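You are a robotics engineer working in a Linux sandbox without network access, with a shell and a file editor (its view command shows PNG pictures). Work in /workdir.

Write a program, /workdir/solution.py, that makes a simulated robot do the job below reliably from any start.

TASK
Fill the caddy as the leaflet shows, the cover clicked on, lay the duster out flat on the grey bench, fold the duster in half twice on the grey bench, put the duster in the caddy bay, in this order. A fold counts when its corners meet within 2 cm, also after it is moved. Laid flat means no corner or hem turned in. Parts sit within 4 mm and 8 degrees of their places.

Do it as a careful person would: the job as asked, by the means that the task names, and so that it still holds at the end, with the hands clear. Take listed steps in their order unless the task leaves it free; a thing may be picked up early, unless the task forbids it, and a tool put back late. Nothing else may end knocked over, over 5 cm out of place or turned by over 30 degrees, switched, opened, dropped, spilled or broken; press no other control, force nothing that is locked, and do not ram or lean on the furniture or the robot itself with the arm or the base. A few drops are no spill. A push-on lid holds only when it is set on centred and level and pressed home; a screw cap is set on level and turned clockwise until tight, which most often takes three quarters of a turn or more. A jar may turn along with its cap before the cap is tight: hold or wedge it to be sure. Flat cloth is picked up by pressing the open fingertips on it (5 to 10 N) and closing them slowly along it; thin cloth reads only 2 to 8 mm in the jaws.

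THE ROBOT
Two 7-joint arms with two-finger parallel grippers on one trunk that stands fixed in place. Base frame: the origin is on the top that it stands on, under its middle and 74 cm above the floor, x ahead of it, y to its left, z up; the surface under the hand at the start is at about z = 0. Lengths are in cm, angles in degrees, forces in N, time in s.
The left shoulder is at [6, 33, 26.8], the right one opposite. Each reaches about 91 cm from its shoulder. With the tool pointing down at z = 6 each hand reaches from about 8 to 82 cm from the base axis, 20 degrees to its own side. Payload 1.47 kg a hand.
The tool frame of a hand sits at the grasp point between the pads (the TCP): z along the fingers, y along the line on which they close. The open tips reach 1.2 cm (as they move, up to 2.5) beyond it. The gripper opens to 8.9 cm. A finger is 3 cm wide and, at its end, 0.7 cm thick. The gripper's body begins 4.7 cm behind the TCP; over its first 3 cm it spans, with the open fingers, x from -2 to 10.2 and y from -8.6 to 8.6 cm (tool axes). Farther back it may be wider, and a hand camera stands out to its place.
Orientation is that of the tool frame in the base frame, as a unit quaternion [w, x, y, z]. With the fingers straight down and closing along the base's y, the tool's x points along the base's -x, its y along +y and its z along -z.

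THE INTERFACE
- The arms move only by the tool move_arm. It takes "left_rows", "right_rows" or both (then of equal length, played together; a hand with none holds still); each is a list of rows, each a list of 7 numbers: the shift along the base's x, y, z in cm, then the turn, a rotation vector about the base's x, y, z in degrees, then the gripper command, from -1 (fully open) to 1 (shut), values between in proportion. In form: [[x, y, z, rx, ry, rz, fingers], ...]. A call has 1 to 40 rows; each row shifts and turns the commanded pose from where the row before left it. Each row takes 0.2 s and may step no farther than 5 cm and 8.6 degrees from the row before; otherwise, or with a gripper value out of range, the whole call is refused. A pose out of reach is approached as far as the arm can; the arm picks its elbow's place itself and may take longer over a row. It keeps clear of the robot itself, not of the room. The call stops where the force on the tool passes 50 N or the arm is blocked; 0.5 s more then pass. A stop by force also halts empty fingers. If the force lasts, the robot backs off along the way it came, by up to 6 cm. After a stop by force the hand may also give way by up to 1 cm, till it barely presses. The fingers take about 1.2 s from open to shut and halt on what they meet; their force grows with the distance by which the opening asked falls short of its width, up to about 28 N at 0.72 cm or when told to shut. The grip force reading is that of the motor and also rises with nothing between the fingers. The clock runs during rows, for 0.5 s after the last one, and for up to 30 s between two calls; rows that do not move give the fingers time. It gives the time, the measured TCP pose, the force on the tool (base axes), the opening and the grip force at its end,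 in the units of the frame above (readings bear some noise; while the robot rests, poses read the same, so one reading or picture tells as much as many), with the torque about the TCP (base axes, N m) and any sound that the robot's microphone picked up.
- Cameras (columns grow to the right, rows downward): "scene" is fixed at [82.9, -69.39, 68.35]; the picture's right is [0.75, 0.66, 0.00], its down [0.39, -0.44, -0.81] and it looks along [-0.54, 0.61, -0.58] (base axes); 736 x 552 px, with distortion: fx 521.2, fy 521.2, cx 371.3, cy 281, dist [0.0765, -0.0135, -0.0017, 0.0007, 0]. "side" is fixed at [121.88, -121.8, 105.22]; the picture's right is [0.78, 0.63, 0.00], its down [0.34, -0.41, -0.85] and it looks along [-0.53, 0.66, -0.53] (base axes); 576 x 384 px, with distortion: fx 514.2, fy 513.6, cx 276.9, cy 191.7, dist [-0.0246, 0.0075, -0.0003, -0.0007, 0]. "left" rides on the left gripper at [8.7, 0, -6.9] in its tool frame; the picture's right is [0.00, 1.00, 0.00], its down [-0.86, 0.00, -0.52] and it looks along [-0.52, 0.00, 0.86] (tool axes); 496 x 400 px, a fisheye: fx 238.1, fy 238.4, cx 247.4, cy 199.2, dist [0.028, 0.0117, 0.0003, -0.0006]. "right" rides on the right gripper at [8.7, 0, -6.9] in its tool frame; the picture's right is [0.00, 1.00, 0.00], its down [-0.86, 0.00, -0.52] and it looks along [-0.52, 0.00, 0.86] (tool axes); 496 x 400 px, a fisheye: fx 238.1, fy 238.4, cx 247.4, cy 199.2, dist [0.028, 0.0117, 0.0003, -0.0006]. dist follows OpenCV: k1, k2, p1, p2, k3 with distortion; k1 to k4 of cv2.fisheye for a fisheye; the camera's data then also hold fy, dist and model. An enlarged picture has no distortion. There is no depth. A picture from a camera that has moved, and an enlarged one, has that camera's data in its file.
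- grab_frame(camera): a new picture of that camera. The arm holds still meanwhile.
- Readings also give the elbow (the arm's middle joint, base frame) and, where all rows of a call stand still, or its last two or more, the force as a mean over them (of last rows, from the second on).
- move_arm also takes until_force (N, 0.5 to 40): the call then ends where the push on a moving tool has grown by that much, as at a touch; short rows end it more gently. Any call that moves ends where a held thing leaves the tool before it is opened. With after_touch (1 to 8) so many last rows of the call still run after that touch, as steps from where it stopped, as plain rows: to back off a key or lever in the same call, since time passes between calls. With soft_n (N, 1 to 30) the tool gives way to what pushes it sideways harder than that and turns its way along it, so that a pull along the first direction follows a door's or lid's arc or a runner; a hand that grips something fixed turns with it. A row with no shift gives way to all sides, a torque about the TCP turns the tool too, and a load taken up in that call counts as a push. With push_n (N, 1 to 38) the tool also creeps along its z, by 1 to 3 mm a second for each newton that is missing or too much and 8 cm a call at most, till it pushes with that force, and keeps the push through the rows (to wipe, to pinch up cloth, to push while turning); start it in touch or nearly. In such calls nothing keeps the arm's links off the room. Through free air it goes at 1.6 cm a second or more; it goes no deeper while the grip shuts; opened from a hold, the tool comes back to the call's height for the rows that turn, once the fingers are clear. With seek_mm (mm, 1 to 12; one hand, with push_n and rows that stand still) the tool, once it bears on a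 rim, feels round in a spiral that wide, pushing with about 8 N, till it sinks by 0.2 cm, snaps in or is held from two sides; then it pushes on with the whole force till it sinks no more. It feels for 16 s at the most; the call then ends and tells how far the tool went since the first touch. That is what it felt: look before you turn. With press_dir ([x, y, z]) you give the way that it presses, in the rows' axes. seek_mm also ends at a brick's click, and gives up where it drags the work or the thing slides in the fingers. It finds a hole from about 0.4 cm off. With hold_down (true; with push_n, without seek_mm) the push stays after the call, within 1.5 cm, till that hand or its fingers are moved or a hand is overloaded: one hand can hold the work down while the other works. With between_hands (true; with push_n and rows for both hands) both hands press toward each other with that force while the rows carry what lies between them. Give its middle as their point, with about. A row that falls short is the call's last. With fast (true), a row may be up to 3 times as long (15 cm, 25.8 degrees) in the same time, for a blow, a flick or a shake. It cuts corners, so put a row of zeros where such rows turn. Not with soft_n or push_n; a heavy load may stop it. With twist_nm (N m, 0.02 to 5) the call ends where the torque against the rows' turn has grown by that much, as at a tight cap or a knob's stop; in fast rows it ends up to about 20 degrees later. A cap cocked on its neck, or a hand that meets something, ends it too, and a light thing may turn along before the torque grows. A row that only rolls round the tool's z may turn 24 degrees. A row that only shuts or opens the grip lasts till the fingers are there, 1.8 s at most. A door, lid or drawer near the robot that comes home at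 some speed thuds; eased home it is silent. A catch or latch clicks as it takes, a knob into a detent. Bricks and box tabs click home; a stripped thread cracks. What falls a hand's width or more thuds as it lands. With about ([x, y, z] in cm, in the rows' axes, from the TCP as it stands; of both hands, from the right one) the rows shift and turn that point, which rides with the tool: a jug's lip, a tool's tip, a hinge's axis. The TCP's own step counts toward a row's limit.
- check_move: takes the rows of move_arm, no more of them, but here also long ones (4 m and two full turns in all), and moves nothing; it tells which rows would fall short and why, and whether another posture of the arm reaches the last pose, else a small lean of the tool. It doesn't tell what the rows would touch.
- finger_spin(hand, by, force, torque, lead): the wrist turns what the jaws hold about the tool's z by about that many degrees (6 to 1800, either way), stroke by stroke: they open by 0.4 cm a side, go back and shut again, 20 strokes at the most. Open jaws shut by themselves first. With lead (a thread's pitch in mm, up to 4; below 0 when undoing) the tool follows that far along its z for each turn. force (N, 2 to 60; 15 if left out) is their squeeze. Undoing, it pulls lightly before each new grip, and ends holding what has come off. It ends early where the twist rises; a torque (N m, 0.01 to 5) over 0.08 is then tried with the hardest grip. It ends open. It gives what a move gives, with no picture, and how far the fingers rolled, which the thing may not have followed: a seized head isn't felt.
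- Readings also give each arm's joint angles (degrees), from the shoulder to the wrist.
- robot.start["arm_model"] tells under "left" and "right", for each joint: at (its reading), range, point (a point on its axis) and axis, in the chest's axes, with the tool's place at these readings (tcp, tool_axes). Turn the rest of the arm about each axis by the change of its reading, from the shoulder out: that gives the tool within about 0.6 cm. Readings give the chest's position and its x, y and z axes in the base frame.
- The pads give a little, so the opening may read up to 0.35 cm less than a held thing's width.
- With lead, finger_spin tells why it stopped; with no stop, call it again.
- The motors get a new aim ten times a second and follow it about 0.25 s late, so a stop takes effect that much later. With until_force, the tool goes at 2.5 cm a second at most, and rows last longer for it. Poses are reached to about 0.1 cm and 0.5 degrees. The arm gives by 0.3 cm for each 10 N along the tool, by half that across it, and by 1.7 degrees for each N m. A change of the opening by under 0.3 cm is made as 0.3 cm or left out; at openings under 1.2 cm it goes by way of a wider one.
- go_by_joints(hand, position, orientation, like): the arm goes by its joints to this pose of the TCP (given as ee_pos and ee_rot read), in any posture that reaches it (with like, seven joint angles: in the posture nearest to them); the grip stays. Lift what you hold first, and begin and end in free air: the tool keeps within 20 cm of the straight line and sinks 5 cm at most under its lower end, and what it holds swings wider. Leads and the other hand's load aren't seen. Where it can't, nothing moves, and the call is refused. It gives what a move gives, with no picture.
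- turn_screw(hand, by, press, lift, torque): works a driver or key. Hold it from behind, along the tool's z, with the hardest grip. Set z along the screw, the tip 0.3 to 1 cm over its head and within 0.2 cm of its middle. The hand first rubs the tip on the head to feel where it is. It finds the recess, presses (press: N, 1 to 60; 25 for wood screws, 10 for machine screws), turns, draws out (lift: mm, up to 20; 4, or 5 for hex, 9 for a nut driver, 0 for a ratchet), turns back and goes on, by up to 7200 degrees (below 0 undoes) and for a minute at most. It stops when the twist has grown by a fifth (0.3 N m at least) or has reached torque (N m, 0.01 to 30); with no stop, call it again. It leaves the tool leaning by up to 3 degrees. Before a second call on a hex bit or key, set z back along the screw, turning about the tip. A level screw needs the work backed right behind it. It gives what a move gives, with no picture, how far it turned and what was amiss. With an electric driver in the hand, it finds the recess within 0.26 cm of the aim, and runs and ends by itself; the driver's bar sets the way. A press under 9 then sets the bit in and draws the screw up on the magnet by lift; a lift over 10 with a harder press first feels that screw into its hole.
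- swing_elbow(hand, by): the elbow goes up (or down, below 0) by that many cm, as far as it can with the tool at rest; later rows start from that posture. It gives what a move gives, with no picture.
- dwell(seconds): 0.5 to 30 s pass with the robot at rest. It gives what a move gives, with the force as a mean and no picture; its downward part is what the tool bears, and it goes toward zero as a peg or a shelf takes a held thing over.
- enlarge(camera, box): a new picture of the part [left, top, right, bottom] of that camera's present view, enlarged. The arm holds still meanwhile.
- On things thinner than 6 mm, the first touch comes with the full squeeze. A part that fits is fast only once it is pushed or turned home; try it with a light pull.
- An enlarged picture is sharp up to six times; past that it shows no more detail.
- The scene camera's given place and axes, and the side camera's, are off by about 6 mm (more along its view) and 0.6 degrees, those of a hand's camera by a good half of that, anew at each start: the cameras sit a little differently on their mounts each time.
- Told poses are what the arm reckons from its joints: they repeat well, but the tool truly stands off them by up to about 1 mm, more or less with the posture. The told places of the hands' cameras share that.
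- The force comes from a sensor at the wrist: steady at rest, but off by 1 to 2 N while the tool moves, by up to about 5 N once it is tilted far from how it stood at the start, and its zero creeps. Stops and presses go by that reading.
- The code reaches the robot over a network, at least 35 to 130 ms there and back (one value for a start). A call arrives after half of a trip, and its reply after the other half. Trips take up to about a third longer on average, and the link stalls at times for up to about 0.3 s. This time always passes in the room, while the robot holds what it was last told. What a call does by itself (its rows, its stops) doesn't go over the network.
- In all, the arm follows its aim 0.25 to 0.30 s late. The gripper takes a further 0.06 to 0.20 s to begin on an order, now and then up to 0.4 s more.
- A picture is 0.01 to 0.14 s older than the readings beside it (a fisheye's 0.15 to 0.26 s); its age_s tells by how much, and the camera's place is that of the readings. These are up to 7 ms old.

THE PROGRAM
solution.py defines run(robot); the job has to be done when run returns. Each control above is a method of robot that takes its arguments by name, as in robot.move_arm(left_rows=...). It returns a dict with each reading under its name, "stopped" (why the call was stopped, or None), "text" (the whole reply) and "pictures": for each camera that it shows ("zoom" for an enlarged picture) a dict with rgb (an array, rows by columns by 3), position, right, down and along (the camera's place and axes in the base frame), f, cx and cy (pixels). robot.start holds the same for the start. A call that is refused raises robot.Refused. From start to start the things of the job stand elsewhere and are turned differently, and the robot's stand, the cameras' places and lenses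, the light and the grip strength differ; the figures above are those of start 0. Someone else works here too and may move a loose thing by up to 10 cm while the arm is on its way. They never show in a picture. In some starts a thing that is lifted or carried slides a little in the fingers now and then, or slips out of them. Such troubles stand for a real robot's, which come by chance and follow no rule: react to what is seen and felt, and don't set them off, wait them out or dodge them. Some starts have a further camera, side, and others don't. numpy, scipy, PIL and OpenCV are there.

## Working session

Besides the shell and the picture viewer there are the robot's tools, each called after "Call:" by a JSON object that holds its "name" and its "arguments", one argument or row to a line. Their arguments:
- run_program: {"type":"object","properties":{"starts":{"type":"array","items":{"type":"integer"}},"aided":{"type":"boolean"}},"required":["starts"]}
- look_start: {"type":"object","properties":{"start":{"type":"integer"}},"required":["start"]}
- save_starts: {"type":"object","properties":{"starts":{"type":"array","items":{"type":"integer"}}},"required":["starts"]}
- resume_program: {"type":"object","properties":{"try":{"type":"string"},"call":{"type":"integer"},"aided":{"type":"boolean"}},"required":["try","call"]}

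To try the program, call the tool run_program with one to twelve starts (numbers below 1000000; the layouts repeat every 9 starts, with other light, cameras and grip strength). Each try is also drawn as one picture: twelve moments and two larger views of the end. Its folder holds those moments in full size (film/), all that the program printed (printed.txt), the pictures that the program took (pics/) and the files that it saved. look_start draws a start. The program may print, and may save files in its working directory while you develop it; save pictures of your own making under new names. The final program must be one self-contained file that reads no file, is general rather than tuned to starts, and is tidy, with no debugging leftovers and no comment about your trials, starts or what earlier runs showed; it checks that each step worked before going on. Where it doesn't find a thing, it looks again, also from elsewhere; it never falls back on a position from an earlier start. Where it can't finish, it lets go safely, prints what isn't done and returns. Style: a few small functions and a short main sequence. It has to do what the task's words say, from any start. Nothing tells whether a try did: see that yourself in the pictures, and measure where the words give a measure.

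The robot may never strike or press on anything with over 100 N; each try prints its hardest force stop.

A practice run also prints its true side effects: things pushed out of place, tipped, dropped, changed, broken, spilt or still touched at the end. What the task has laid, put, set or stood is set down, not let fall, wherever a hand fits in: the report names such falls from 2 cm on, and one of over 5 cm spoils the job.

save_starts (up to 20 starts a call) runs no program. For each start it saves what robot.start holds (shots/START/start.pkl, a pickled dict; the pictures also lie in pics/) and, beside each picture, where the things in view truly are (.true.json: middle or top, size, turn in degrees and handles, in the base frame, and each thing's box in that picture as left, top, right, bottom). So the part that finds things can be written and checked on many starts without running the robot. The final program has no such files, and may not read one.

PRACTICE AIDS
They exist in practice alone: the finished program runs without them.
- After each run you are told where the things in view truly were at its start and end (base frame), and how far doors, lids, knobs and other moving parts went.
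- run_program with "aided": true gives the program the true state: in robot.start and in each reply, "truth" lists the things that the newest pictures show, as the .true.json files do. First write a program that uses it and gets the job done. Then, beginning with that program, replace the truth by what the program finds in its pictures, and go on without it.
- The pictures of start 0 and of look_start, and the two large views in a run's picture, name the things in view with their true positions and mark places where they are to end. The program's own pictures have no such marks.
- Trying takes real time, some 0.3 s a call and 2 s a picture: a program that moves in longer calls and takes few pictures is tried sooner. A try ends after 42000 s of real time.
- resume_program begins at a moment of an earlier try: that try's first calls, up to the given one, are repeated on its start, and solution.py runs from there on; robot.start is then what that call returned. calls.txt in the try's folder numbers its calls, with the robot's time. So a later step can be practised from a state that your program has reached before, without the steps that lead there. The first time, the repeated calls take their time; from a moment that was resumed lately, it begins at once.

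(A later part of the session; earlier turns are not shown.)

```bash
cd /workdir && cat src/a_base.py src/b_arm.py
```

```text
"""Fill the cleaning caddy, then spread, fold and stow the duster.

Lengths are in cm, angles in degrees and forces in N, all in the robot's base frame.
"""
from collections import namedtuple
from itertools import combinations, compress, islice, permutations, product

import cv2
import numpy as np
from scipy.ndimage import gaussian_filter, map_coordinates, minimum_filter1d
from scipy.spatial import ConvexHull
from scipy.spatial.transform import Rotation

HANDS = ('left', 'right')
UP = np.array([0., 0., 1.])
OPEN = 8.9
HOVER = 20.
AMPLE = 2.5
CAMERA = np.array([8.7, 0, -6.9])
PARK = {'left': ((50, 48, 45), 90), 'right': ((16, -68, 48), 180)}
# Posts are upright cylinders that the arms keep clear of: x, y, radius, top.
MAST = [(0, 0, 6, 10), (5, 0, 4, 10), (-1, 0, 3.5, 30), (-5, 0, 5, 85)]


class Setback(Exception):
    """A step didn't work; the robot looks again and retries."""


# ---------------------------------------------------------------- geometry

def unit(v):
    return np.asarray(v, float) / np.linalg.norm(v, axis=-1, keepdims=True)


def heading(angle):
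    return np.array([np.cos(np.radians(angle)), np.sin(np.radians(angle)), 0.])


def bearing(v):
    return np.degrees(np.arctan2(v[1], v[0]))


def at_height(p, z):
    return np.array([p[0], p[1], z], float)


def turn(axis, angle):
    return cv2.Rodrigues(np.radians(angle) * np.asarray(axis, float))[0]


def lean(toward, angle):
    """The turn that tips an upright thing toward a heading."""
    return turn(heading(toward + 90), angle)


def down(yaw, tilt=0.):
    """Tool axes with the fingers down, the camera behind the heading and the wrist tipped along it."""
    return lean(yaw, tilt) @ turn(UP, yaw) @ np.diag([-1., 1., -1.])


def tip_length(width):
    """How far the fingertips reach beyond the TCP at an opening."""
    return np.sqrt(5.5 ** 2 - (width / 2 - .9) ** 2) - 3


def by_tips(tips, axes, width):
    """The waypoint (TCP, tool axes, opening) that puts the fingertips at a place."""
    return tips - tip_length(width) * axes[:, 2], axes, width


# ---------------------------------------------------------------- arms

class Arm:
    """Kinematics and rough shape of one arm, for many postures at once."""

    def __init__(self, model, chest):
        self.at = np.array(model['at'])
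        self.range = np.array(model['range'])
        self.points = np.array(model['point']) + chest
        self.axes = np.array([unit(axis) for axis in model['axis']])
        self.tcp = np.array(model['tcp']) + chest
        self.tool = Rotation.from_matrix(np.array(model['tool_axes']).T).as_matrix()
        self.shoulder = self.points[0]

    def forward(self, q):
        """The TCP, the tool's axes, and each joint's point and axis."""
        spin, shift = np.tile(np.eye(3), (len(q), 1, 1)), np.zeros((len(q), 3))
        points, axes = [], []
        for point, axis, angle in zip(self.points, self.axes, np.radians(q - self.at).T):
            points.append(spin @ point + shift)
            axes.append(spin @ axis)
            cross = np.cross(np.eye(3), axis)
            spin = spin @ (np.eye(3) + np.multiply.outer(np.sin(angle), cross)
                           + np.multiply.outer(1 - np.cos(angle), cross @ cross))
            shift = points[-1] - spin @ point
        return spin @ self.tcp + shift, spin @ self.tool, np.stack(points, 1), np.stack(axes, 1)

    def reach(self, q, p, axes, rounds=3, free=np.ones(7)):
        """The postures that least joint motion leads to, and by how much they miss."""
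        for _ in range(rounds):
            tcp, tool, points, pivots = self.forward(q)
            gain = np.concatenate([np.cross(pivots, tcp[:, None] - points) / 30, pivots], 2) * free[:, None]
            miss = np.c_[(p - tcp) / 30, np.cross(tool, axes, axis=1).sum(2) / 2]
            step = (gain @ np.linalg.solve(gain.swapaxes(1, 2) @ gain + 1e-3 * np.eye(6), miss[..., None]))[..., 0]
            q = q + np.degrees(step / np.maximum(1, 2 * np.abs(step).max(1, keepdims=True)))
        return q, 30 * np.linalg.norm(miss, axis=1)

    def upright(self, p, axes):
        """The postures with the elbow straight up that reach these poses."""
        q = np.tile([0., 0, 0, 125, 0, 55, 0], (len(p), 1))
        q[:, 0] = bearing((p - 20 * axes[:, :, 2] - self.shoulder).T) * self.axes[0, 2]
        roll = self.forward(q)[1].swapaxes(1, 2) @ axes
        q[:, 6] = bearing([roll[:, 0, 0] + roll[:, 1, 1], roll[:, 1, 0] - roll[:, 0, 1]])
        q[:, 6] *= np.sign(self.axes[6] @ self.tool[:, 2])
        q = self.reach(q, p, axes, 12, np.array([1, 1, 0, 1, 1, 1, 1]))[0]
        q[:, 6] = (q[:, 6] + 180) % 360 - 180
        return q

    def balls(self, q, width):
        """Balls (x, y, z, radius) that cover the fingers (the first four), the hand and the arm."""
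        tcp, tool, points, axes = self.forward(q)
        knuckle, back = np.interp(width, [0, 4, OPEN], [4.4, 6.1, 7.7]), np.interp(width, [0, 4, OPEN], [4.4, 5.1, 7])
        half = [(0, width / 2 + .2, tip_length(width) - 1.4, 1.4), (0, width / 2 + .8, -2.4, 1.5),
                (0, knuckle, -back, 1), (.4, 2.6, -7.4, 2.9), (0, 1.6, -12.5, 3.9)]
        hand = np.array([(x, side * y, z, r) for x, y, z, r in half for side in (1, -1)]
                        + [(-3.7, 0, -10, 2.6), (9.2, 0, -8.3, 1.9), (5.5, 0, -10.7, 1.2), (0, 0, -18, 4.3),
                           (0, 0, -24.7, 5)])
        wrist, elbow = points[:, 5], points[:, 3]
        back = axes[:, 4] * np.sign(((elbow - wrist) * axes[:, 4]).sum(1, keepdims=True))
        links = [wrist + k * back for k in (0, 10, 20, 30)] + [elbow, (points[:, 2] + self.shoulder) / 2]
        links += [points[:, 0] + k * axes[:, 1] for k in (-8, 8)] + [points[:, 0] - k * UP for k in (0, 10, 20)]
        centres = np.concatenate([tcp[:, None] + hand[:, :3] @ tool.swapaxes(1, 2), np.stack(links, 1)], 1)
        return centres, np.r_[hand[:, 3], 6.5, 6, 6, 7, 7.5, 8, 7, 7, 9, 8.8, 9]

    def ease(self, q):
        """How far (in cm, roughly) a posture is from a joint's end, a stretched arm or an elbow far behind."""
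        elbow = self.forward(q)[2][:, 3]
        slack = np.minimum(q - self.range[:, 0], self.range[:, 1] - q).min(1)
        behind = np.max([(elbow - self.shoulder) @ heading(np.copysign(way, self.shoulder[1])) for way in (130, 155, 180)], 0)
        return np.min([(slack - 5) / 4, (q[:, 3] - 38) / 8, (np.abs(q[:, 5]) - 8) / 4, (13.5 - behind) / 2,
                       (elbow[:, 2] - 30) / 2], 0)


def between(start, end, share):
    """Waypoints part of the way from start to end."""
    swing = Rotation.from_matrix(end[1] @ start[1].swapaxes(-1, -2)).as_rotvec()
    return (start[0] + share * (end[0] - start[0]), Rotation.from_rotvec(share * swing).as_matrix() @ start[1],
            start[2] + share * (end[2] - start[2]))


def steps_needed(start, end, length, angle):
    swing = Rotation.from_matrix(end[1] @ start[1].swapaxes(-1, -2)).magnitude()
    shift = np.linalg.norm(end[0] - start[0], axis=-1)
    return int(np.ceil(max(np.max(shift) / length, np.degrees(np.max(swing)) / angle, 1)))


def gap(one, other):
    """The least distance between two sets of balls."""
    (a, ra), (b, rb) = one, other
    square = (a ** 2).sum(-1)[..., None] + (b ** 2).sum(-1)[..., None, :] - 2 * a @ b.swapaxes(-1, -2)
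    return (np.sqrt(np.maximum(square, 0)) - ra[:, None] - rb).min((-1, -2))


def post_gap(balls, posts):
    centres, radii = balls
    posts = np.array(posts, float)
    aside = np.linalg.norm(centres[:, :, None, :2] - posts[:, :2], axis=3) - posts[:, 2]
    above = centres[:, :, None, 2] - posts[:, 3]
    return (np.hypot(np.maximum(aside, 0), np.maximum(above, 0)) - radii[:, None]).min((1, 2))


class Rig:
    """Plans and makes the arms' moves. A stroke gives each hand that takes part a list of waypoints."""

    def __init__(self, robot):
        self.robot, self.now = robot, robot.start
        chest = np.array(robot.start['chest position'])
        self.arms = {h: Arm(robot.start['arm_model'][h], chest) for h in HANDS}
        self.asked = {h: self.width(h) for h in HANDS}
        self.rest = {h: (np.array(p, float), down(yaw), OPEN) for h, (p, yaw) in PARK.items()}
        self.posts, self.sounds = {}, ''
        self.chance, self.whim = np.random.default_rng(0), 0

    def width(self, hand):
        return self.now[hand + '_grip_width']

    def pose(self, hand):
        axes = Rotation.from_quat(np.roll(self.now[hand + '_ee_rot'], -1)).as_matrix()
        return np.array(self.now[hand + '_ee_pos']), axes, self.asked[hand]

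    def posture(self, hand, waypoint):
        return self.arms[hand].upright(waypoint[0][None], waypoint[1][None])

    def sweep(self, paths, ignore=()):
        """Steps through many paths for each hand, all with the same openings.

        Yields the balls of both arms, and the room that each moving one has on its own.
        """
        paths = {h: [(np.array([path[k][0] for path in many]), np.array([path[k][1] for path in many]), way[2])
                     for k, way in enumerate(many[0])] for h, many in paths.items()}
        posts = sum((group for name, group in self.posts.items() if name not in ignore), MAST)
        q = {h: self.arms[h].upright(*path[0][:2]) for h, path in paths.items()}
        balls, room = {h: self.arms[h].balls(self.posture(h, self.rest[h]), OPEN) for h in HANDS}, {}
        for k in range(len(next(iter(paths.values())))):
            legs = {h: (path[max(k - 1, 0)], path[k]) for h, path in paths.items()}
            count = max(steps_needed(*leg, 5, 20) for leg in legs.values())
            for share in np.arange(1, count + 1) / count:
                for h, leg in legs.items():
                    p, axes, width = between(*leg, share)
                    q[h], miss = self.arms[h].reach(q[h], p, axes)
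                    balls[h] = centres, radii = self.arms[h].balls(q[h], width)
                    own = gap((centres[:, :15], radii[:15]), (centres[:, -6:], radii[-6:]))
                    room[h] = np.min([self.arms[h].ease(q[h]), np.where(miss > .3, -miss, np.inf), own,
                                      post_gap(balls[h], posts) - .3, 2 * ((centres[..., 2] - radii)[:, 4:-3].min(1) - 1)], 0)
                yield balls['left'], balls['right'], room

    def margins(self, strokes, ignore=()):
        """The least room that each stroke leaves."""
        steps = self.sweep({h: [stroke[h] for stroke in strokes] for h in strokes[0]}, ignore)
        return np.min([np.min([gap(left, right), *room.values()], 0) for left, right, room in steps], 0)

    def choose(self, options, ignore=()):
        """Of (cost, stroke, ...) options, the one that best weighs its cost against the room it leaves, if any is safe.

        The whim blurs the costs, so that a retry goes about it in another way.
        """
        best, top, groups = None, -np.inf, {}
        options = sorted(((cost + self.whim * self.chance.random(), *rest) for cost, *rest in options), key=lambda o: o[0])
        for k, option in enumerate(options):
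            kind = str([(h, [way[2] for way in path]) for h, path in option[1].items()])
            groups.setdefault((k // 200, kind), []).append(option)
        for group in groups.values():
            if AMPLE - group[0][0] > top:
                room = self.margins([option[1] for option in group], ignore)
                worth = np.where(room > 0, np.minimum(room, AMPLE) - [option[0] for option in group], -np.inf)
                if worth.max() > top:
                    best, top = group[worth.argmax()], worth.max()
        return best

    def pairs(self, paths):
        """The best (cost, stroke) options for both hands that can be made of each hand's (cost, path) options."""
        fit = {}
        for hand, options in paths.items():
            room = self.margins([{hand: path} for _, path in options]) if options else np.zeros(0)
            fit[hand] = sorted(compress(options, room > 0), key=lambda option: option[0])[:50]
            if not fit[hand]:
                return []
        steps = self.sweep({hand: [path for _, path in options] for hand, options in fit.items()})
        least = np.min([np.minimum(gap((left[0][:, None], left[1]), right), np.minimum.outer(room['left'], room['right']))
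                        for left, right, room in steps], 0).ravel()
        options = [(left[0] + right[0], {'left': left[1], 'right': right[1]}) for left, right in product(*map(fit.get, HANDS))]
        order = np.argsort([cost for cost, _ in options] - np.minimum(least, AMPLE))
        return [options[k] for k in order if least[k] > 0][:40]

    def follow(self, stroke, pace=3., **how):
        """Moves through the waypoints in straight lines, pace cm to a row. Tells why it stopped, if it did."""
        last, rows = {h: self.pose(h) for h in stroke}, {h: [] for h in stroke}
        for ways in zip(*stroke.values()):
            count = max(steps_needed(last[h], way, pace, min(8, 4 * pace)) for h, way in zip(stroke, ways))
            for h, (p, axes, width) in zip(stroke, ways):
                swing = Rotation.from_matrix(axes @ last[h][1].T).as_rotvec(degrees=True)
                rows[h] += [[*(p - last[h][0]) / count, *swing / count, w]
                            for w in np.linspace(last[h][2], width, count + 1)[1:]]
                last[h] = p, axes, width
        return self.play(rows, **how)

    def play(self, rows, **how):
        """Plays rows of shift, turn and opening."""
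        for first in range(0, len(next(iter(rows.values()))), 40):
            part = {h: np.array(rows[h][first:first + 40], float) for h in rows}
            self.asked.update({h: part[h][-1, 6] for h in part})
            self.now = self.robot.move_arm(**{h + '_rows': np.c_[r[:, :6], np.clip(1 - 2 * r[:, 6] / OPEN, -1, 1)].tolist()
                                              for h, r in part.items()}, **how)
            self.sounds += self.now.get('heard', '')
            if self.now['stopped'] or 'out of reach' in self.now['text']:
                return self.now['stopped'] or 'out of reach'
        return None

    def move(self, stroke, pace=3., least=-1, **how):
        """Follows a stroke to its end, or to a touch if asked. What the fingers hold is lost at an opening under least."""
        for ways in zip(*stroke.values()):
            for _ in range(3):
                stopped = self.follow({hand: [way] for hand, way in zip(stroke, ways)}, pace, **how)
                if min(map(self.width, stroke)) < least:
                    raise Setback('it slipped out of the fingers')
                if 'left the tool' not in str(stopped):
                    break
            if stopped and not how:
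                raise Setback(stopped)

    def grip(self, hands, width):
        return self.play({h: [[0, 0, 0, 0, 0, 0, width]] for h in hands})

    def rise(self):
        """Lifts each hand that is still low."""
        poses = {h: self.pose(h) for h in HANDS}
        low = {h: [(at_height(p, HOVER), axes, width)] for h, (p, axes, width) in poses.items() if p[2] < HOVER - 3}
        if low:
            self.follow(low)

    def let_go(self):
        """Sets down whatever the hands hold, and lifts them."""
        held = {h: self.pose(h) for h in HANDS if self.asked[h] == 0 and self.width(h) > .25}
        if held:
            self.follow({h: [(at_height(p, 3), axes, 0)] for h, (p, axes, _) in held.items()}, .5, until_force=4)
            self.grip(held, min(OPEN, max(map(self.width, held)) + 2.5))
        self.rise()

    def jump(self, hand, waypoint):
        """Takes an empty hand by its joints to a waypoint, ending with the elbow up."""
        start, end = np.array(self.now[hand + '_joint angles']), self.posture(hand, waypoint)[0]
        if np.abs(end - start).max() < 8 and np.linalg.norm(self.pose(hand)[0] - waypoint[0]) < .3:
            return
        postures = np.linspace(start, end, 2 + int(abs(end[0] - start[0]) / 65))[1:]
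        places, tools = self.arms[hand].forward(postures)[:2]
        places[-1], tools[-1] = waypoint[:2]
        for p, axes, like in zip(places, tools, postures):
            quaternion = np.roll(Rotation.from_matrix(axes).as_quat(), 1)
            self.now = self.robot.go_by_joints(hand=hand, position=p.tolist(), orientation=quaternion.tolist(),
                                               like=like.tolist())
            if self.now['stopped']:
                raise Setback(self.now['stopped'])

    def begin(self, stroke):
        """Brings the hands to a stroke's first waypoints and parks the one that has no part in it."""
        self.rise()
        if len(stroke) == 2:
            self.jump('left', self.rest['left'])
        for hand in sorted(HANDS[::-1], key=lambda h: h in stroke):
            self.jump(hand, stroke[hand][0] if hand in stroke else self.rest[hand])
        for hand, path in stroke.items():
            if abs(self.asked[hand] - path[0][2]) > .2:
                self.grip([hand], path[0][2])

    def take_up(self, options, ignore=()):
        """Chooses a stroke and begins it, passing over those whose start the robot refuses."""
        options = list(options)
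        for _ in range(5):
            option = self.choose(options, ignore)
            if option is None:
                raise Setback('no safe way for the arms')
            try:
                self.begin(option[1])
                return option
            except self.robot.Refused:
                hand, path = next(iter(option[1].items()))
                options = [o for o in options if hand not in o[1] or np.abs(o[1][hand][0][1] - path[0][1]).max() > .3]
        raise Setback('the robot finds no way to the start')
```

```bash
cd /workdir && cat src/d_things.py src/e_eyes.py src/g_duster.py
```

```text
# ---------------------------------------------------------------- things

def marker(colour):
    """The cap, and as much of the barrel as shows above a socket."""
    return [barrel(colour, (.68, 7.4), (.68, 11.1), (.5, 11.25)), barrel('white', (.66, 3.4), (.66, 7.4))]


# Each thing stands on its frame's origin, and is looked for by its first piece.
SHAPES = {
    'caddy': [block('teal', 28.05, 20.05, 0, .6), block('teal', 20.1, 20.1, 0, 2.55, x=4.05),
              barrel('teal', (2.42, .6), (2.42, 3.9), x=-10, y=6.85),
              barrel('orange', (1.1, .6), (1.1, 4.05), x=-8, y=1.2)],
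    'board': [block('wood', 8.4, 2.9, .9, 3.75, x=4.3, y=5), block('green', 20, 20, .2, .9)],
    'bottle': [barrel('blue', (1.87, 0), (1.87, 8.25), (1.3, 8.55)), barrel('white', (1.1, 8.55), (1.1, 9.8), (.67, 11.4))],
    'cover': [barrel('white', (1.45, 3.3), (1.45, 3.35))],
    'black marker': marker('dark'),
    'orange marker': marker('orange'),
    'eraser': [block('red', 6.9, 3.55, .7, 3.15), block('felt', 6.9, 3.5, 0, .7)],
}
# The ways in which a thing can lie besides upright, as turns about its x and y.
TUMBLES = {'bottle': [(0, 90)], 'black marker': [(0, 90)], 'orange marker': [(0, 90)],
           'eraser': [(90, 0), (180, 0), (0, 90)]}
# The score from which a fit counts.
SURE = {'caddy': .55, 'board': .45, 'bottle': .5, 'cover': .82, 'black marker': .53, 'orange marker': .53, 'eraser': .47}
FLAT = (3, 3, .01, .01, .01, 20)
LEVEL = (2, 2, 2, .01, .01, 20)
FREE = (2, 2, 2, 20, 20, 20)


def find(views, name, around, radius):
    """The pose of a thing that best fits the views, and its score."""
    pieces, best = SHAPES[name], (None, 0)
    spans = np.geomspace(max(np.ptp(piece.points) for piece in pieces) / 4 + .3, .2, 7)
    fixed = name in ('caddy', 'board')
    heights = pieces[0].middle[2:] if fixed else np.arange(.7, 13)
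    for place, long_way in islice(spots(views, pieces[0], around, radius, heights), 12 if pieces[0].colour == 'dark' else 5):
        for tumble, yaw, loose in product([(0, 0)] + TUMBLES.get(name, []), (long_way, long_way + 180),
                                          [FLAT] if fixed else [LEVEL, FREE]):
            axes = turn(UP, yaw) @ turn((*tumble, 0), 1)
            pose, score = fit(views, pieces, (place - axes @ pieces[0].middle, axes), loose, spans)
            if min((pose[0] + piece.points @ pose[1].T)[:, 2].min() for piece in pieces) < -.7:
                continue
            if score - .04 * (loose is FREE) > best[1]:
                best = pose, score - .04 * (loose is FREE)
    return best


def posts_of(name, pose):
    """Posts that cover a thing."""
    for piece in SHAPES[name]:
        points = pose[0] + piece.points @ pose[1].T
        ways = np.linalg.eigh(np.cov(points[:, :2].T))[1]
        radius, length = np.ptp(points[:, :2] @ ways, axis=0) / 2
        if points[:, 2].max() > 1:
            for along in np.linspace(radius - length, length - radius, round(2 * length / radius - 1)):
                yield *points.mean(0)[:2] + along * ways[:, 1], radius, points[:, 2].max()


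class Eyes:
    """Looks with the hands' cameras, and keeps the poses of the things found."""

    def __init__(self, rig):
        self.rig, self.poses, self.home, self.looks = rig, {}, None, 0
        self.duster, self.trailed, self.areas = np.array([30., 0, 0]), np.zeros(3), []
        self.hems, self.order, self.refolds = heading(0), ORDERS[0], 0
        self.fix = {h: np.zeros(6) for h in HANDS}
        self.first = {h: (rig.pose(h), self.shoot(h)) for h in HANDS}

    def shoot(self, hand, target=None, span=None):
        """The hand camera's whole view, or an enlarged one of span cm round a target."""
        if span is None:
            return View(self.rig.robot.grab_frame(camera=hand)['pictures'][hand], hand, self.fix[hand])
        (then, first), now = self.first[hand], self.rig.pose(hand)
        point, size = then[0] + then[1] @ now[1].T @ (target - now[0]), np.array(first.rgb.shape[1::-1])
        half = min(first.picture['f'] * np.arctan(span / 2 / np.linalg.norm(point - first.origin)), size[1] / 2 - 10)
        middle = np.clip(first.project(point), half, size - 1 - half)
        box = np.r_[middle - half, middle + half].astype(int).tolist()
        return View(self.rig.robot.enlarge(camera=hand, box=box)['pictures']['zoom'], hand, self.fix[hand])

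    def look(self, target, span=None, count=2, hands=HANDS, distance=38):
        """Views of a place from different sides, and from others at each call."""
        views, taken, self.looks = [], [], self.looks + 1
        for _ in range(count):
            options = []
            for hand, yaw, tilt in product(hands, range(0, 360, 30), (-10, 10, 30)):
                axes = down(yaw, tilt)
                p = target - axes @ (CAMERA + distance * np.array([-.33, 0, .945]))
                cost = (sum(3 * max(0, heading(yaw) @ heading(other) + .5) for other in taken) + (tilt + 10) / 30
                        + heading(yaw) @ heading(137 * self.looks) / 3)
                if p[0] > 12 and abs(p[1]) < 55:
                    options.append((cost, {hand: [(p, axes, OPEN)]}, hand, yaw))
            _, _, hand, yaw = self.rig.take_up(options)
            taken.append(yaw)
            views.append(self.shoot(hand, target, span))
        return views

    def peer(self, target, way):
        """A close view of a place from one direction."""
        options = [(abs(tilt - 15) / 15, {hand: [(target + 32 * way - down(yaw, tilt) @ CAMERA, down(yaw, tilt), OPEN)]}, hand)
                   for hand, yaw, tilt in product(HANDS, range(0, 360, 30), (0, 15))]
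        return self.shoot(self.rig.take_up(options)[2], target, 16)

    def note(self, name, pose):
        self.poses[name], self.rig.posts[name] = pose, list(posts_of(name, pose))

    def survey(self):
        """Finds the caddy and the board, and from the caddy's outline how the cameras sit on the hands."""
        views = [view for hand, y in zip(HANDS, (20, -20))
                 for view in self.look(np.array([33, y, 0]), hands=[hand], distance=50)]
        for name in ('caddy', 'board'):
            pose, score = find(views, name, (35, 0), 65)
            if score < SURE[name] / 4:
                raise Setback(f'the {name} is not in sight')
            self.note(name, pose)
        pose = self.poses['caddy']
        views = [view for hand in HANDS for view in self.look(pose[0], 42, 3, [hand])]
        pose, score = fit(views, SHAPES['caddy'], pose, FLAT, [1.5, 1, .6, .3, .2, .15], list(self.fix.values()))
        if score < SURE['caddy']:
            raise Setback('the caddy is not clear to see')
        self.note('caddy', pose)
        self.home = pose[0]
        self.search('board', [], [self.poses['board'][0]])
        return True

    def spot(self, names, place):
        """Looks round a place, notes those of the things that lie there, and tells which they are."""
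        views = self.look(at_height(place, 3), 36)
        fits = {name: find(views, name, place, 17) for name in names}
        found = [name for name in names if fits[name][1] > SURE[name]]
        for name in found:
            self.note(name, fits[name][0])
        return found

    def search(self, name, others, places):
        """Looks for a thing at likely places, then all over the bench."""
        grid = sorted(product((18, 38, 58), range(-40, 41, 20)), key=lambda p: np.hypot(*(p - places[0][:2])))
        for place in places * 2 + grid:
            try:
                if name in self.spot([name, *others], place):
                    return
            except (Setback, self.rig.robot.Refused):
                continue
        raise Setback(f'the {name} is not to be found')

    def review_caddy(self):
        """Looks at the caddy's seats and notes where it now stands. Gives the views."""
        pose = self.poses['caddy']
        views = self.look(pose[0] + pose[1] @ (-8, 0, 4), 38)
        pose, score = fit(views, SHAPES['caddy'], pose, FLAT, [3, 2, 1, .6, .3, .2, .15])
        if score > SURE['caddy']:
            self.note('caddy', pose)
        else:
            self.search('caddy', [], [pose[0]])
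        return views

    def confirm(self, hand, name):
        """Checks from where the hand is that a thing has stayed in its place."""
        pieces, (p, axes) = SHAPES[name], self.poses[name]
        view = self.shoot(hand, p + axes @ pieces[0].middle, 12 + np.ptp(pieces[0].points))
        pose, score = fit([view], pieces, (p, axes), FLAT, [1, .6, .3, .2])
        if score < .3 or np.linalg.norm(pose[0] - p) > .65 + .15 * self.rig.whim:
            raise Setback(f'the {name} has moved')


# ---------------------------------------------------------------- seeing the duster

SIDE = 29.6
PITCH = .25
# A quadrangle's corners are counted one way round or the other, so that the duster's loose corners come first.
ORDERS = [0, 1, 2, 3], [1, 0, 3, 2]


def evenly(points):
    """Points PITCH cm apart round a closed line."""
    points = np.vstack([points, points[:1]])
    marks = np.r_[0, np.cumsum(np.linalg.norm(np.diff(points, axis=0), axis=1))]
    return np.stack([np.interp(np.arange(0, marks[-1], PITCH), marks, values) for values in points.T], 1)


def trace(views, around, radius, level):
    """The outline, seen from above, of the largest yellow patch that the views agree on at a level."""
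    across = np.arange(-radius, radius, radius / 250)
    grid = np.stack(np.meshgrid(around[0] + across, around[1] + across, [level]), -1)[:, :, 0]
    cuts = []
    for view in views:
        ray = view.local(grid)
        above_fingers = ray[..., 1] < .16 * ray[..., 2]
        cuts.append(np.where(above_fingers, view.read('yellow', view.project(grid)), np.nan))
    mask = (np.fmin.reduce(cuts) > .5) & (np.isfinite(cuts).sum(0) > 1)
    lines = cv2.findContours(mask.astype(np.uint8), cv2.RETR_EXTERNAL, cv2.CHAIN_APPROX_NONE)[0]
    line = max(lines, key=cv2.contourArea, default=[])
    if len(line) * radius / 250 < SIDE:
        return None
    return evenly(gaussian_filter(grid[line[::-1, 0, 1], line[::-1, 0, 0]] * (1, 1, 0), (1, 0), mode='wrap'))


def middle(outline):
    return (outline.min(0) + outline.max(0)) / 2


def see_duster(eyes, level):
    """The duster's outline, counter-clockwise, and the views. It is looked for where it was last, then all over."""
    for place in [eyes.duster, eyes.duster, (30, 0, 0), (35, 30, 0), (30, -30, 0)]:
        for _ in range(3):
            views = eyes.look(np.array(place), 52, 3, distance=48)
            outline = trace(views, place, 30, level)
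            if outline is None:
                break
            seen_whole = np.linalg.norm(outline - place, axis=1).max() < 25
            place = eyes.duster = middle(outline)
            if seen_whole:
                return outline, views
    raise Setback('the duster is not to be found')


def box_of(outline, along):
    """The corners of the quadrangle that an outline follows, and how far it strays from it.

    They run counter-clockwise; the side from the first to the second is the one that faces along the direction.
    """
    corners = np.c_[cv2.boxPoints(cv2.minAreaRect(outline[:, :2].astype(np.float32))), np.zeros(4)]
    corners = np.roll(corners, -np.argmax(unit(corners + np.roll(corners, -1, 0) - 2 * corners.mean(0)) @ along), 0)
    for band in (2, 1):
        sides = []
        for start, end in zip(corners, np.roll(corners, -1, 0)):
            way = unit(end - start)
            share, off = (outline - start) @ way / np.linalg.norm(end - start), (outline - start) @ np.cross(way, UP)
            near = outline[(np.abs(share - .5) < .45) & (np.abs(off) < band), :2]
            if len(near) < 10:
                return corners, np.inf
            dx, dy, x, y = cv2.fitLine(near, cv2.DIST_HUBER, .2, .01, .01)[:, 0]
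            sides.append(np.cross((x, y, 1), (x + dx, y + dy, 1)))
        corners = np.cross(np.roll(sides, 1, 0), sides)
        corners = corners / corners[:, 2:] * (1, 1, 0)
    apart = np.linalg.norm(evenly(corners)[:, None] - outline, axis=2)
    return corners, max(apart.min(0).max(), apart.min(1).max())


def normal(corners):
    """Up if the corners run counter-clockwise, else down."""
    return unit(np.cross(corners[1] - corners[0], corners[2] - corners[1]))


def facing(corners):
    """The direction that the first side faces."""
    return np.cross(unit(corners[1] - corners[0]), normal(corners))


def creasing(views, corners):
    """How strongly dark lines, as of a hem that is turned back, show on top of the twice folded duster."""
    shares = np.linspace(0, 1, 150)[:, None]
    grid = np.linspace(corners[0] + shares * (corners[1] - corners[0]), corners[3] + shares * (corners[2] - corners[3]), 150)
    strengths = []
    for view in views:
        shade = view.read('light', view.project(grid + 2.5 * UP))
        strengths.append(np.percentile((gaussian_filter(shade, 3.5) - gaussian_filter(shade, 1))[25:-25, 25:-25], 99.5))
    return np.nanmedian(strengths)


def ledge(eyes, corners, level):
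    """Looks how far the top layer stops short of the last side, next to the first corner."""
    along, outward = unit(corners[3] - corners[0]), unit(corners[0] - corners[1])
    place = corners[0] + 2.5 * along + level * UP
    view = eyes.peer(place, UP + outward / 7)
    pixels = view.project(place + np.arange(-1.2, 1.2, .03)[:, None, None] * along + np.arange(-4, 2, .03)[:, None] * outward)
    yellow = view.read('yellow', pixels)
    slope = np.abs(gaussian_filter(view.read('light', pixels), (6, 1), order=(0, 1)))
    past_hem = np.cumsum(slope > 4.5 * np.median(slope), 1) > 0
    return .03 * np.median((past_hem * yellow).sum(1))


def tips_of(outline):
    """The outline's pointed places: how like a corner each is, where it is, and the ways that its edges run."""
    def edges_at(length):
        return [unit(np.roll(outline, k * int(length / PITCH), 0) - outline) for k in (-1, 1)]

    def angles(length):
        ahead, behind = edges_at(length)
        return np.degrees(np.arctan2(np.cross(ahead, behind)[:, 2], (ahead * behind).sum(1))) % 360

    sharp, wide, ways = angles(1), angles(3), edges_at(4.5)
    blend = (sharp + wide) / 2
    for k in np.nonzero((blend == minimum_filter1d(blend, int(5 / PITCH), mode='wrap')) & (blend < 145))[0]:
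        yield -(abs(sharp[k] - 95) + abs(wide[k] - 90)) / 40, outline[k], [way[k] for way in ways]


def lanes(eyes):
    """The best free squares between the things on the bench: cost, middle and direction away from the robot."""
    rims, found = {}, []
    for name, piece in (('caddy', SHAPES['caddy'][0]), ('board', SHAPES['board'][1])):
        p, axes = eyes.poses[name]
        rims[name] = evenly(p + piece.points[[0, 2, 6, 4]] @ axes.T)[::4] * (1, 1, 0)
    for name, feet in (('bases', [(*arm.shoulder[:2], 7) for arm in eyes.rig.arms.values()]), ('mast', MAST)):
        rims[name] = np.array([(x, y, 0) + r * heading(a) for x, y, r, *_ in feet for a in range(0, 360, 30)])
    bench = ConvexHull(np.vstack(list(rims.values()))[:, :2]).equations
    middles = np.array(list(product(range(15, 60), range(-30, 31), [0.])))
    for yaw in bearing(eyes.poses['caddy'][1][:, 0]) + np.arange(0, 360, 7.5):
        if heading(yaw)[0] < .45:
            continue
        axes = turn(UP, yaw)
        room = {name: np.abs((rim - middles[:, None]) @ axes).max(2).min(1) - SIDE / 2 for name, rim in rims.items()}
        over = (middles[:, :2] @ bench[:, :2].T + bench[:, 2] + np.abs(bench[:, :2] @ axes[:2]).sum(1) * SIDE / 2).max(1)
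        cost = np.maximum(over - 3, 0) + sum(weight * np.maximum(wish - room[name], 0) for name, wish, weight in (
            ('board', 1, 3), ('caddy', .5, 3), ('caddy', 1.5, .7), ('caddy', 3, .3), ('caddy', 6, .1), ('bases', 16, .4), ('mast', 12, .2)))
        found.append((cost.min(), middles[cost.argmin()], heading(yaw)))
    return sorted(found, key=lambda lane: lane[0])[:8]
```

```bash
cd /workdir && cat src/f_parts.py
```

```text
# ---------------------------------------------------------------- filling the caddy

# In the leaflet's order: the grip's height on the upright part, how much of its foot the fingers leave free,
# its seat in the caddy, how deep that is, what it goes onto, and the score from which it counts as seen there.
Part = namedtuple('Part', 'grip foot seat deep onto seen')
PARTS = {'bottle': Part(7.1, .4, (-10, 6.9, .6), 3.3, 'caddy', .5),
         'cover': Part(3.1, .3, (-10, 6.9, 9.15), 1.3, 'bottle', .6),
         'black marker': Part(9, .1, (-12.35, 1.2, .6), 3.3, 'caddy', .5),
         'orange marker': Part(9, .1, (-8, 1.2, .6), 3.3, 'caddy', .55),
         'eraser': Part(1.9, 1.5, (-9.9, -5.6, .6), 1, 'caddy', .63)}
# What shows of a part in its seat.
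SEATED = {**SHAPES, 'eraser': [block('red', 6.9, 3.55, 1.2, 3.15)]}
TILTS = sorted({side * tilt for side in (1, -1) for tilt in (0, 20, 35, 45, 55, 65, 90, 110, 135, 160)})
STILL = [0] * 7
GRIPPED = .8


def seat(eyes, name):
    p, axes = eyes.poses['caddy']
    return p + axes @ PARTS[name].seat, axes @ turn(UP, 90)


def slant(axes):
    """The angle in radians by which the z of some axes is off straight down."""
    return np.arccos(np.clip(-axes[2, 2], -1, 1))


def depth(name, axes, point):
    """How far a part that is turned so reaches below one of its points."""
    return max(point @ axes[2], *(((point - piece.points) @ axes[2]).max() for piece in SHAPES[name]))


def passes(rig, name, feet, reach):
    """Whether a part whose foot takes this way clears all that stands about."""
    way = np.concatenate([np.linspace(*leg, 40) for leg in zip(feet, feet[1:])])
    posts = np.array([post for other, posts in rig.posts.items() if other != name for post in posts])
    aside = np.linalg.norm(way[:, None, :2] - posts[:, :2], axis=2) - posts[:, 2]
    return not ((aside < reach + .8) & (way[:, 2:] < posts[:, 3] + .5)).any()


def grasps(name, start, end, grip):
    """The ways to hold a part that is turned so at the start and the end: tool axes in its frame, TCP and width."""
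    for yaw, tilt in product(range(0, 360, 90 if name == 'eraser' else 15), TILTS):
        hold = down(yaw, tilt)
        ups = start[2] @ hold, end[2] @ hold
        if ups[0][2] < -.6 and ups[1][2] < -.4 and max(abs(ups[0][1]), abs(ups[1][1])) < (.4 if name == 'eraser' else .2):
            width = round(np.ptp(SHAPES[name][0].points @ hold[:, 1]), 1)
            deepest = min((PARTS[name].foot + 1.5 * abs(up[0]) - depth(name, axes, grip)) / up[2]
                          for up, axes in zip(ups, (start, end)))
            yield hold, grip - max(tip_length(width) - deepest, 0) * hold[:, 2], width


def transfers(rig, name, pose, goal, spins):
    """The strokes that could take a part from a pose to a goal, which may be spun about its own axis."""
    body, upright = SHAPES[name][0], min(pose[1][2, 2], goal[1][2, 2]) > .9
    grip = PARTS[name].grip * UP if upright else body.middle
    for (hold, tcp, width), level in product(grasps(name, pose[1], goal[1], grip), (9, 15)):
        first, start = pose[1] @ hold, pose[0] + pose[1] @ tcp
        back, opening = first[:, 2] / first[2, 2], min(width + 1.7, OPEN)
        hanging = max(depth(name, axes, tcp) for _, axes in (pose, goal))
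        lifted = start + 4 * UP
        high = lifted + max(level + hanging - lifted[2], 0) * back
        feet = np.array([lifted, high, at_height(goal[0] + goal[1] @ tcp, high[2])]) - (pose[1] @ tcp if upright else hanging * UP)
        if not passes(rig, name, feet[1 - upright:], np.ptp(body.points[:, :2]) / 2 if upright else hanging + 2):
            continue
        pick = [(start + rise * back, first, opening) for rise in (max(HOVER - start[2], 9), 5.5, 0)]
        for hand, spin in product(HANDS, spins):
            axes = goal[1] @ turn(UP, spin)
            end, last = goal[0] + axes @ tcp, axes @ hold
            swing = Rotation.from_matrix(last @ first.T).magnitude()
            path = pick + [(lifted, first, width), (high, first, width), (at_height(end, high[2]), last, width),
                           (end, last, width), (end - 6 * last[:, 2], last, opening)]
            if swing < 3:
                yield 1.6 * slant(first) + .8 * slant(last) + swing / 3 + level / 20 + width, {hand: path}, hand


def rests(rig, eyes, name):
    """Free places on the board and in the bay, and the poses in which a part could be put down there."""
    body = SHAPES[name][0]
    tumbles = [(0, 90)] if 'marker' in name else [(0, 0), (0, 90)] + [(0, -90), (90, 0), (-90, 0)] * (name == 'eraser')
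    places = ('board', (-4, -4, .9)), ('board', (4, -4, .9)), ('caddy', (6, 0, .6))
    for tumble, (thing, place), yaw in product(tumbles, places, range(0, 360, 45)):
        place, axes = eyes.poses[thing][0] + eyes.poses[thing][1] @ place, turn(UP, yaw) @ turn((*tumble, 0), 1)
        if thing == 'caddy' or passes(rig, name, [place, place], 4):
            yield place + depth(name, axes, body.middle) * UP - axes @ body.middle, axes


def plan_transfer(rig, eyes, name, ignore):
    """The strokes that take a part to its seat or else to a rest from where it can get there, and where they take it."""
    (p, axes), goal = eyes.poses[name], seat(eyes, name)
    spins = range(0, 360, 180 if name == 'eraser' else 30)
    if name != 'eraser' and axes[2, 2] < .9:
        axes = turn(UP, bearing(axes[:, 2])) @ lean(0, 180 - np.degrees(slant(axes)))
    options = list(transfers(rig, name, (p, axes), goal, spins))
    if rig.choose(options, ignore):
        return options, None
    for rest in rests(rig, eyes, name):
        options = list(transfers(rig, name, (p, axes), rest, [0]))
        if rig.choose(options, ignore) and rig.choose(transfers(rig, name, rest, goal, spins), ignore):
            return options, rest
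    raise Setback(f'no safe way to take the {name}')


def pick(rig, eyes, name, hand, path):
    """Closes the fingers on a part, looking on the way whether it's still there. Gives the rest of the path."""
    _, near, grasp, *onward = path
    eyes.confirm(hand, name)
    rig.move({hand: [near]})
    eyes.confirm(hand, name)
    rig.move({hand: [grasp]}, .5, until_force=5)
    short = (rig.pose(hand)[0] - grasp[0]) @ grasp[1]
    if np.linalg.norm(short) > 1.3:
        raise Setback(f'the fingers met something above the {name}')
    rig.grip([hand], 0)
    if abs(rig.width(hand) - onward[0][2]) > .6:
        raise Setback(f'the {name} is not in the fingers')
    return [(p + short[2] * axes[:, 2], axes, 0) for p, axes, _ in (grasp, *onward)]


def lower(rig, hand, waypoint):
    """Lowers a part till it bears. Tells whether that is at the waypoint."""
    p, axes, _ = waypoint
    for force in (4, 6):
        rig.move({hand: [(p - 1.5 * UP, axes, 0)]}, .4, GRIPPED, until_force=force)
        if rig.pose(hand)[0][2] < p[2] + .5:
            return True
    return False


def insert(rig, name, hand, waypoint):
    """Lowers a part into its seat. Where it bears on the rim it feels for the hole, at need also from either side."""
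    p, axes, _ = waypoint
    for aside in np.outer((0, .45, -.45), np.cross(axes[:, 1], UP)):
        rig.move({hand: [(at_height(p + aside, rig.pose(hand)[0][2]), axes, 0)]}, least=GRIPPED)
        if not lower(rig, hand, (p + aside, axes, 0)):
            rig.play({hand: [STILL] * 3}, push_n=10, seek_mm=5, press_dir=[0, 0, -1])
        if rig.pose(hand)[0][2] < p[2] + .6 * PARTS[name].deep:
            return
        rig.play({hand: [[0, 0, 1.5, 0, 0, 0, 0]]})
    raise Setback(f'the {name} does not go in')


def transfer(rig, eyes, name):
    """Takes a part to its seat; if it can't get there, it is put back."""
    ignore = name, 'caddy', PARTS[name].onto
    options, rest = plan_transfer(rig, eyes, name, ignore)
    _, stroke, hand = rig.take_up(options, ignore)
    grasp, lifted, high, over, placed, _ = pick(rig, eyes, name, hand, stroke[hand])
    try:
        rig.move({hand: [lifted, high, over]}, least=GRIPPED)
        rig.sounds = ''
        if rest:
            lower(rig, hand, placed)
        else:
            if over[1][2, 2] < -.8:
                eyes.confirm(hand, 'caddy')
            insert(rig, name, hand, placed)
    except Setback:
        if rig.width(hand) > GRIPPED:
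            p, axes, _ = rig.pose(hand)
            rig.move({hand: [(at_height(p, high[0][2]), axes, 0), high, lifted]}, least=GRIPPED)
            lower(rig, hand, grasp)
        raise
    rig.grip([hand], stroke[hand][-1][2])
    rig.move({hand: stroke[hand][-1:]})
    eyes.note(name, rest or seat(eyes, name))
    if rest:
        raise Setback(f'the {name} needs another grip')


def press_cover(rig, eyes):
    """Presses on the cover with the shut fingertips, ever harder, unless or until it is heard to snap on."""
    def clicked():
        return rig.sounds.rfind('snap') > rig.sounds.rfind('pop')

    if clicked():
        return
    top = seat(eyes, 'cover')[0] + 3.4 * UP
    options = []
    for hand, yaw, tilt in product(HANDS, range(0, 360, 30), (0, 15)):
        axes = down(yaw, tilt)
        tips = top + 1.5 * np.sign(tilt) * axes[:, 0]
        options.append((tilt / 5, {hand: [by_tips(tips + rise * UP, axes, 0) for rise in (7, 1)]}, hand))
    _, stroke, hand = rig.take_up(options, ignore=('cover', 'bottle'))
    eyes.confirm(hand, 'caddy')
    rig.move(stroke)
    for force in (10, 18, 26, 33, 38):
        if not clicked():
            rig.play({hand: [STILL] * 8}, push_n=force, press_dir=[0, 0, -1])
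    rig.rise()
    if not clicked() or not seated(eyes, 'cover'):
        raise Setback('the cover has not clicked on')


def seated(eyes, name):
    """Looks whether a part is in its seat."""
    views = eyes.review_caddy()
    pose, score = fit(views, SEATED[name], seat(eyes, name), LEVEL, [.6, .4, .25, .15])
    return score > PARTS[name].seen and np.abs(pose[0] - seat(eyes, name)[0]).max() < .5


def stow(rig, eyes, name):
    """Puts one part in its seat and looks whether it is there. On a later go it first looks where it has got to."""
    again = rig.whim > 0
    under_hand = min((rig.pose(hand)[0] for hand in HANDS), key=lambda p: p[2])
    if not (again and seated(eyes, name)):
        if again or name not in eyes.poses:
            places = [eyes.poses[thing][0] for thing in (name, 'board', 'caddy') if thing in eyes.poses]
            eyes.search(name, list(PARTS)[list(PARTS).index(name) + 1:], [under_hand] * again + places)
        transfer(rig, eyes, name)
        if not seated(eyes, name):
            raise Setback(f'the {name} is not in its seat')
    eyes.note(name, seat(eyes, name))
    if name == 'cover':
        press_cover(rig, eyes)
    return True
```

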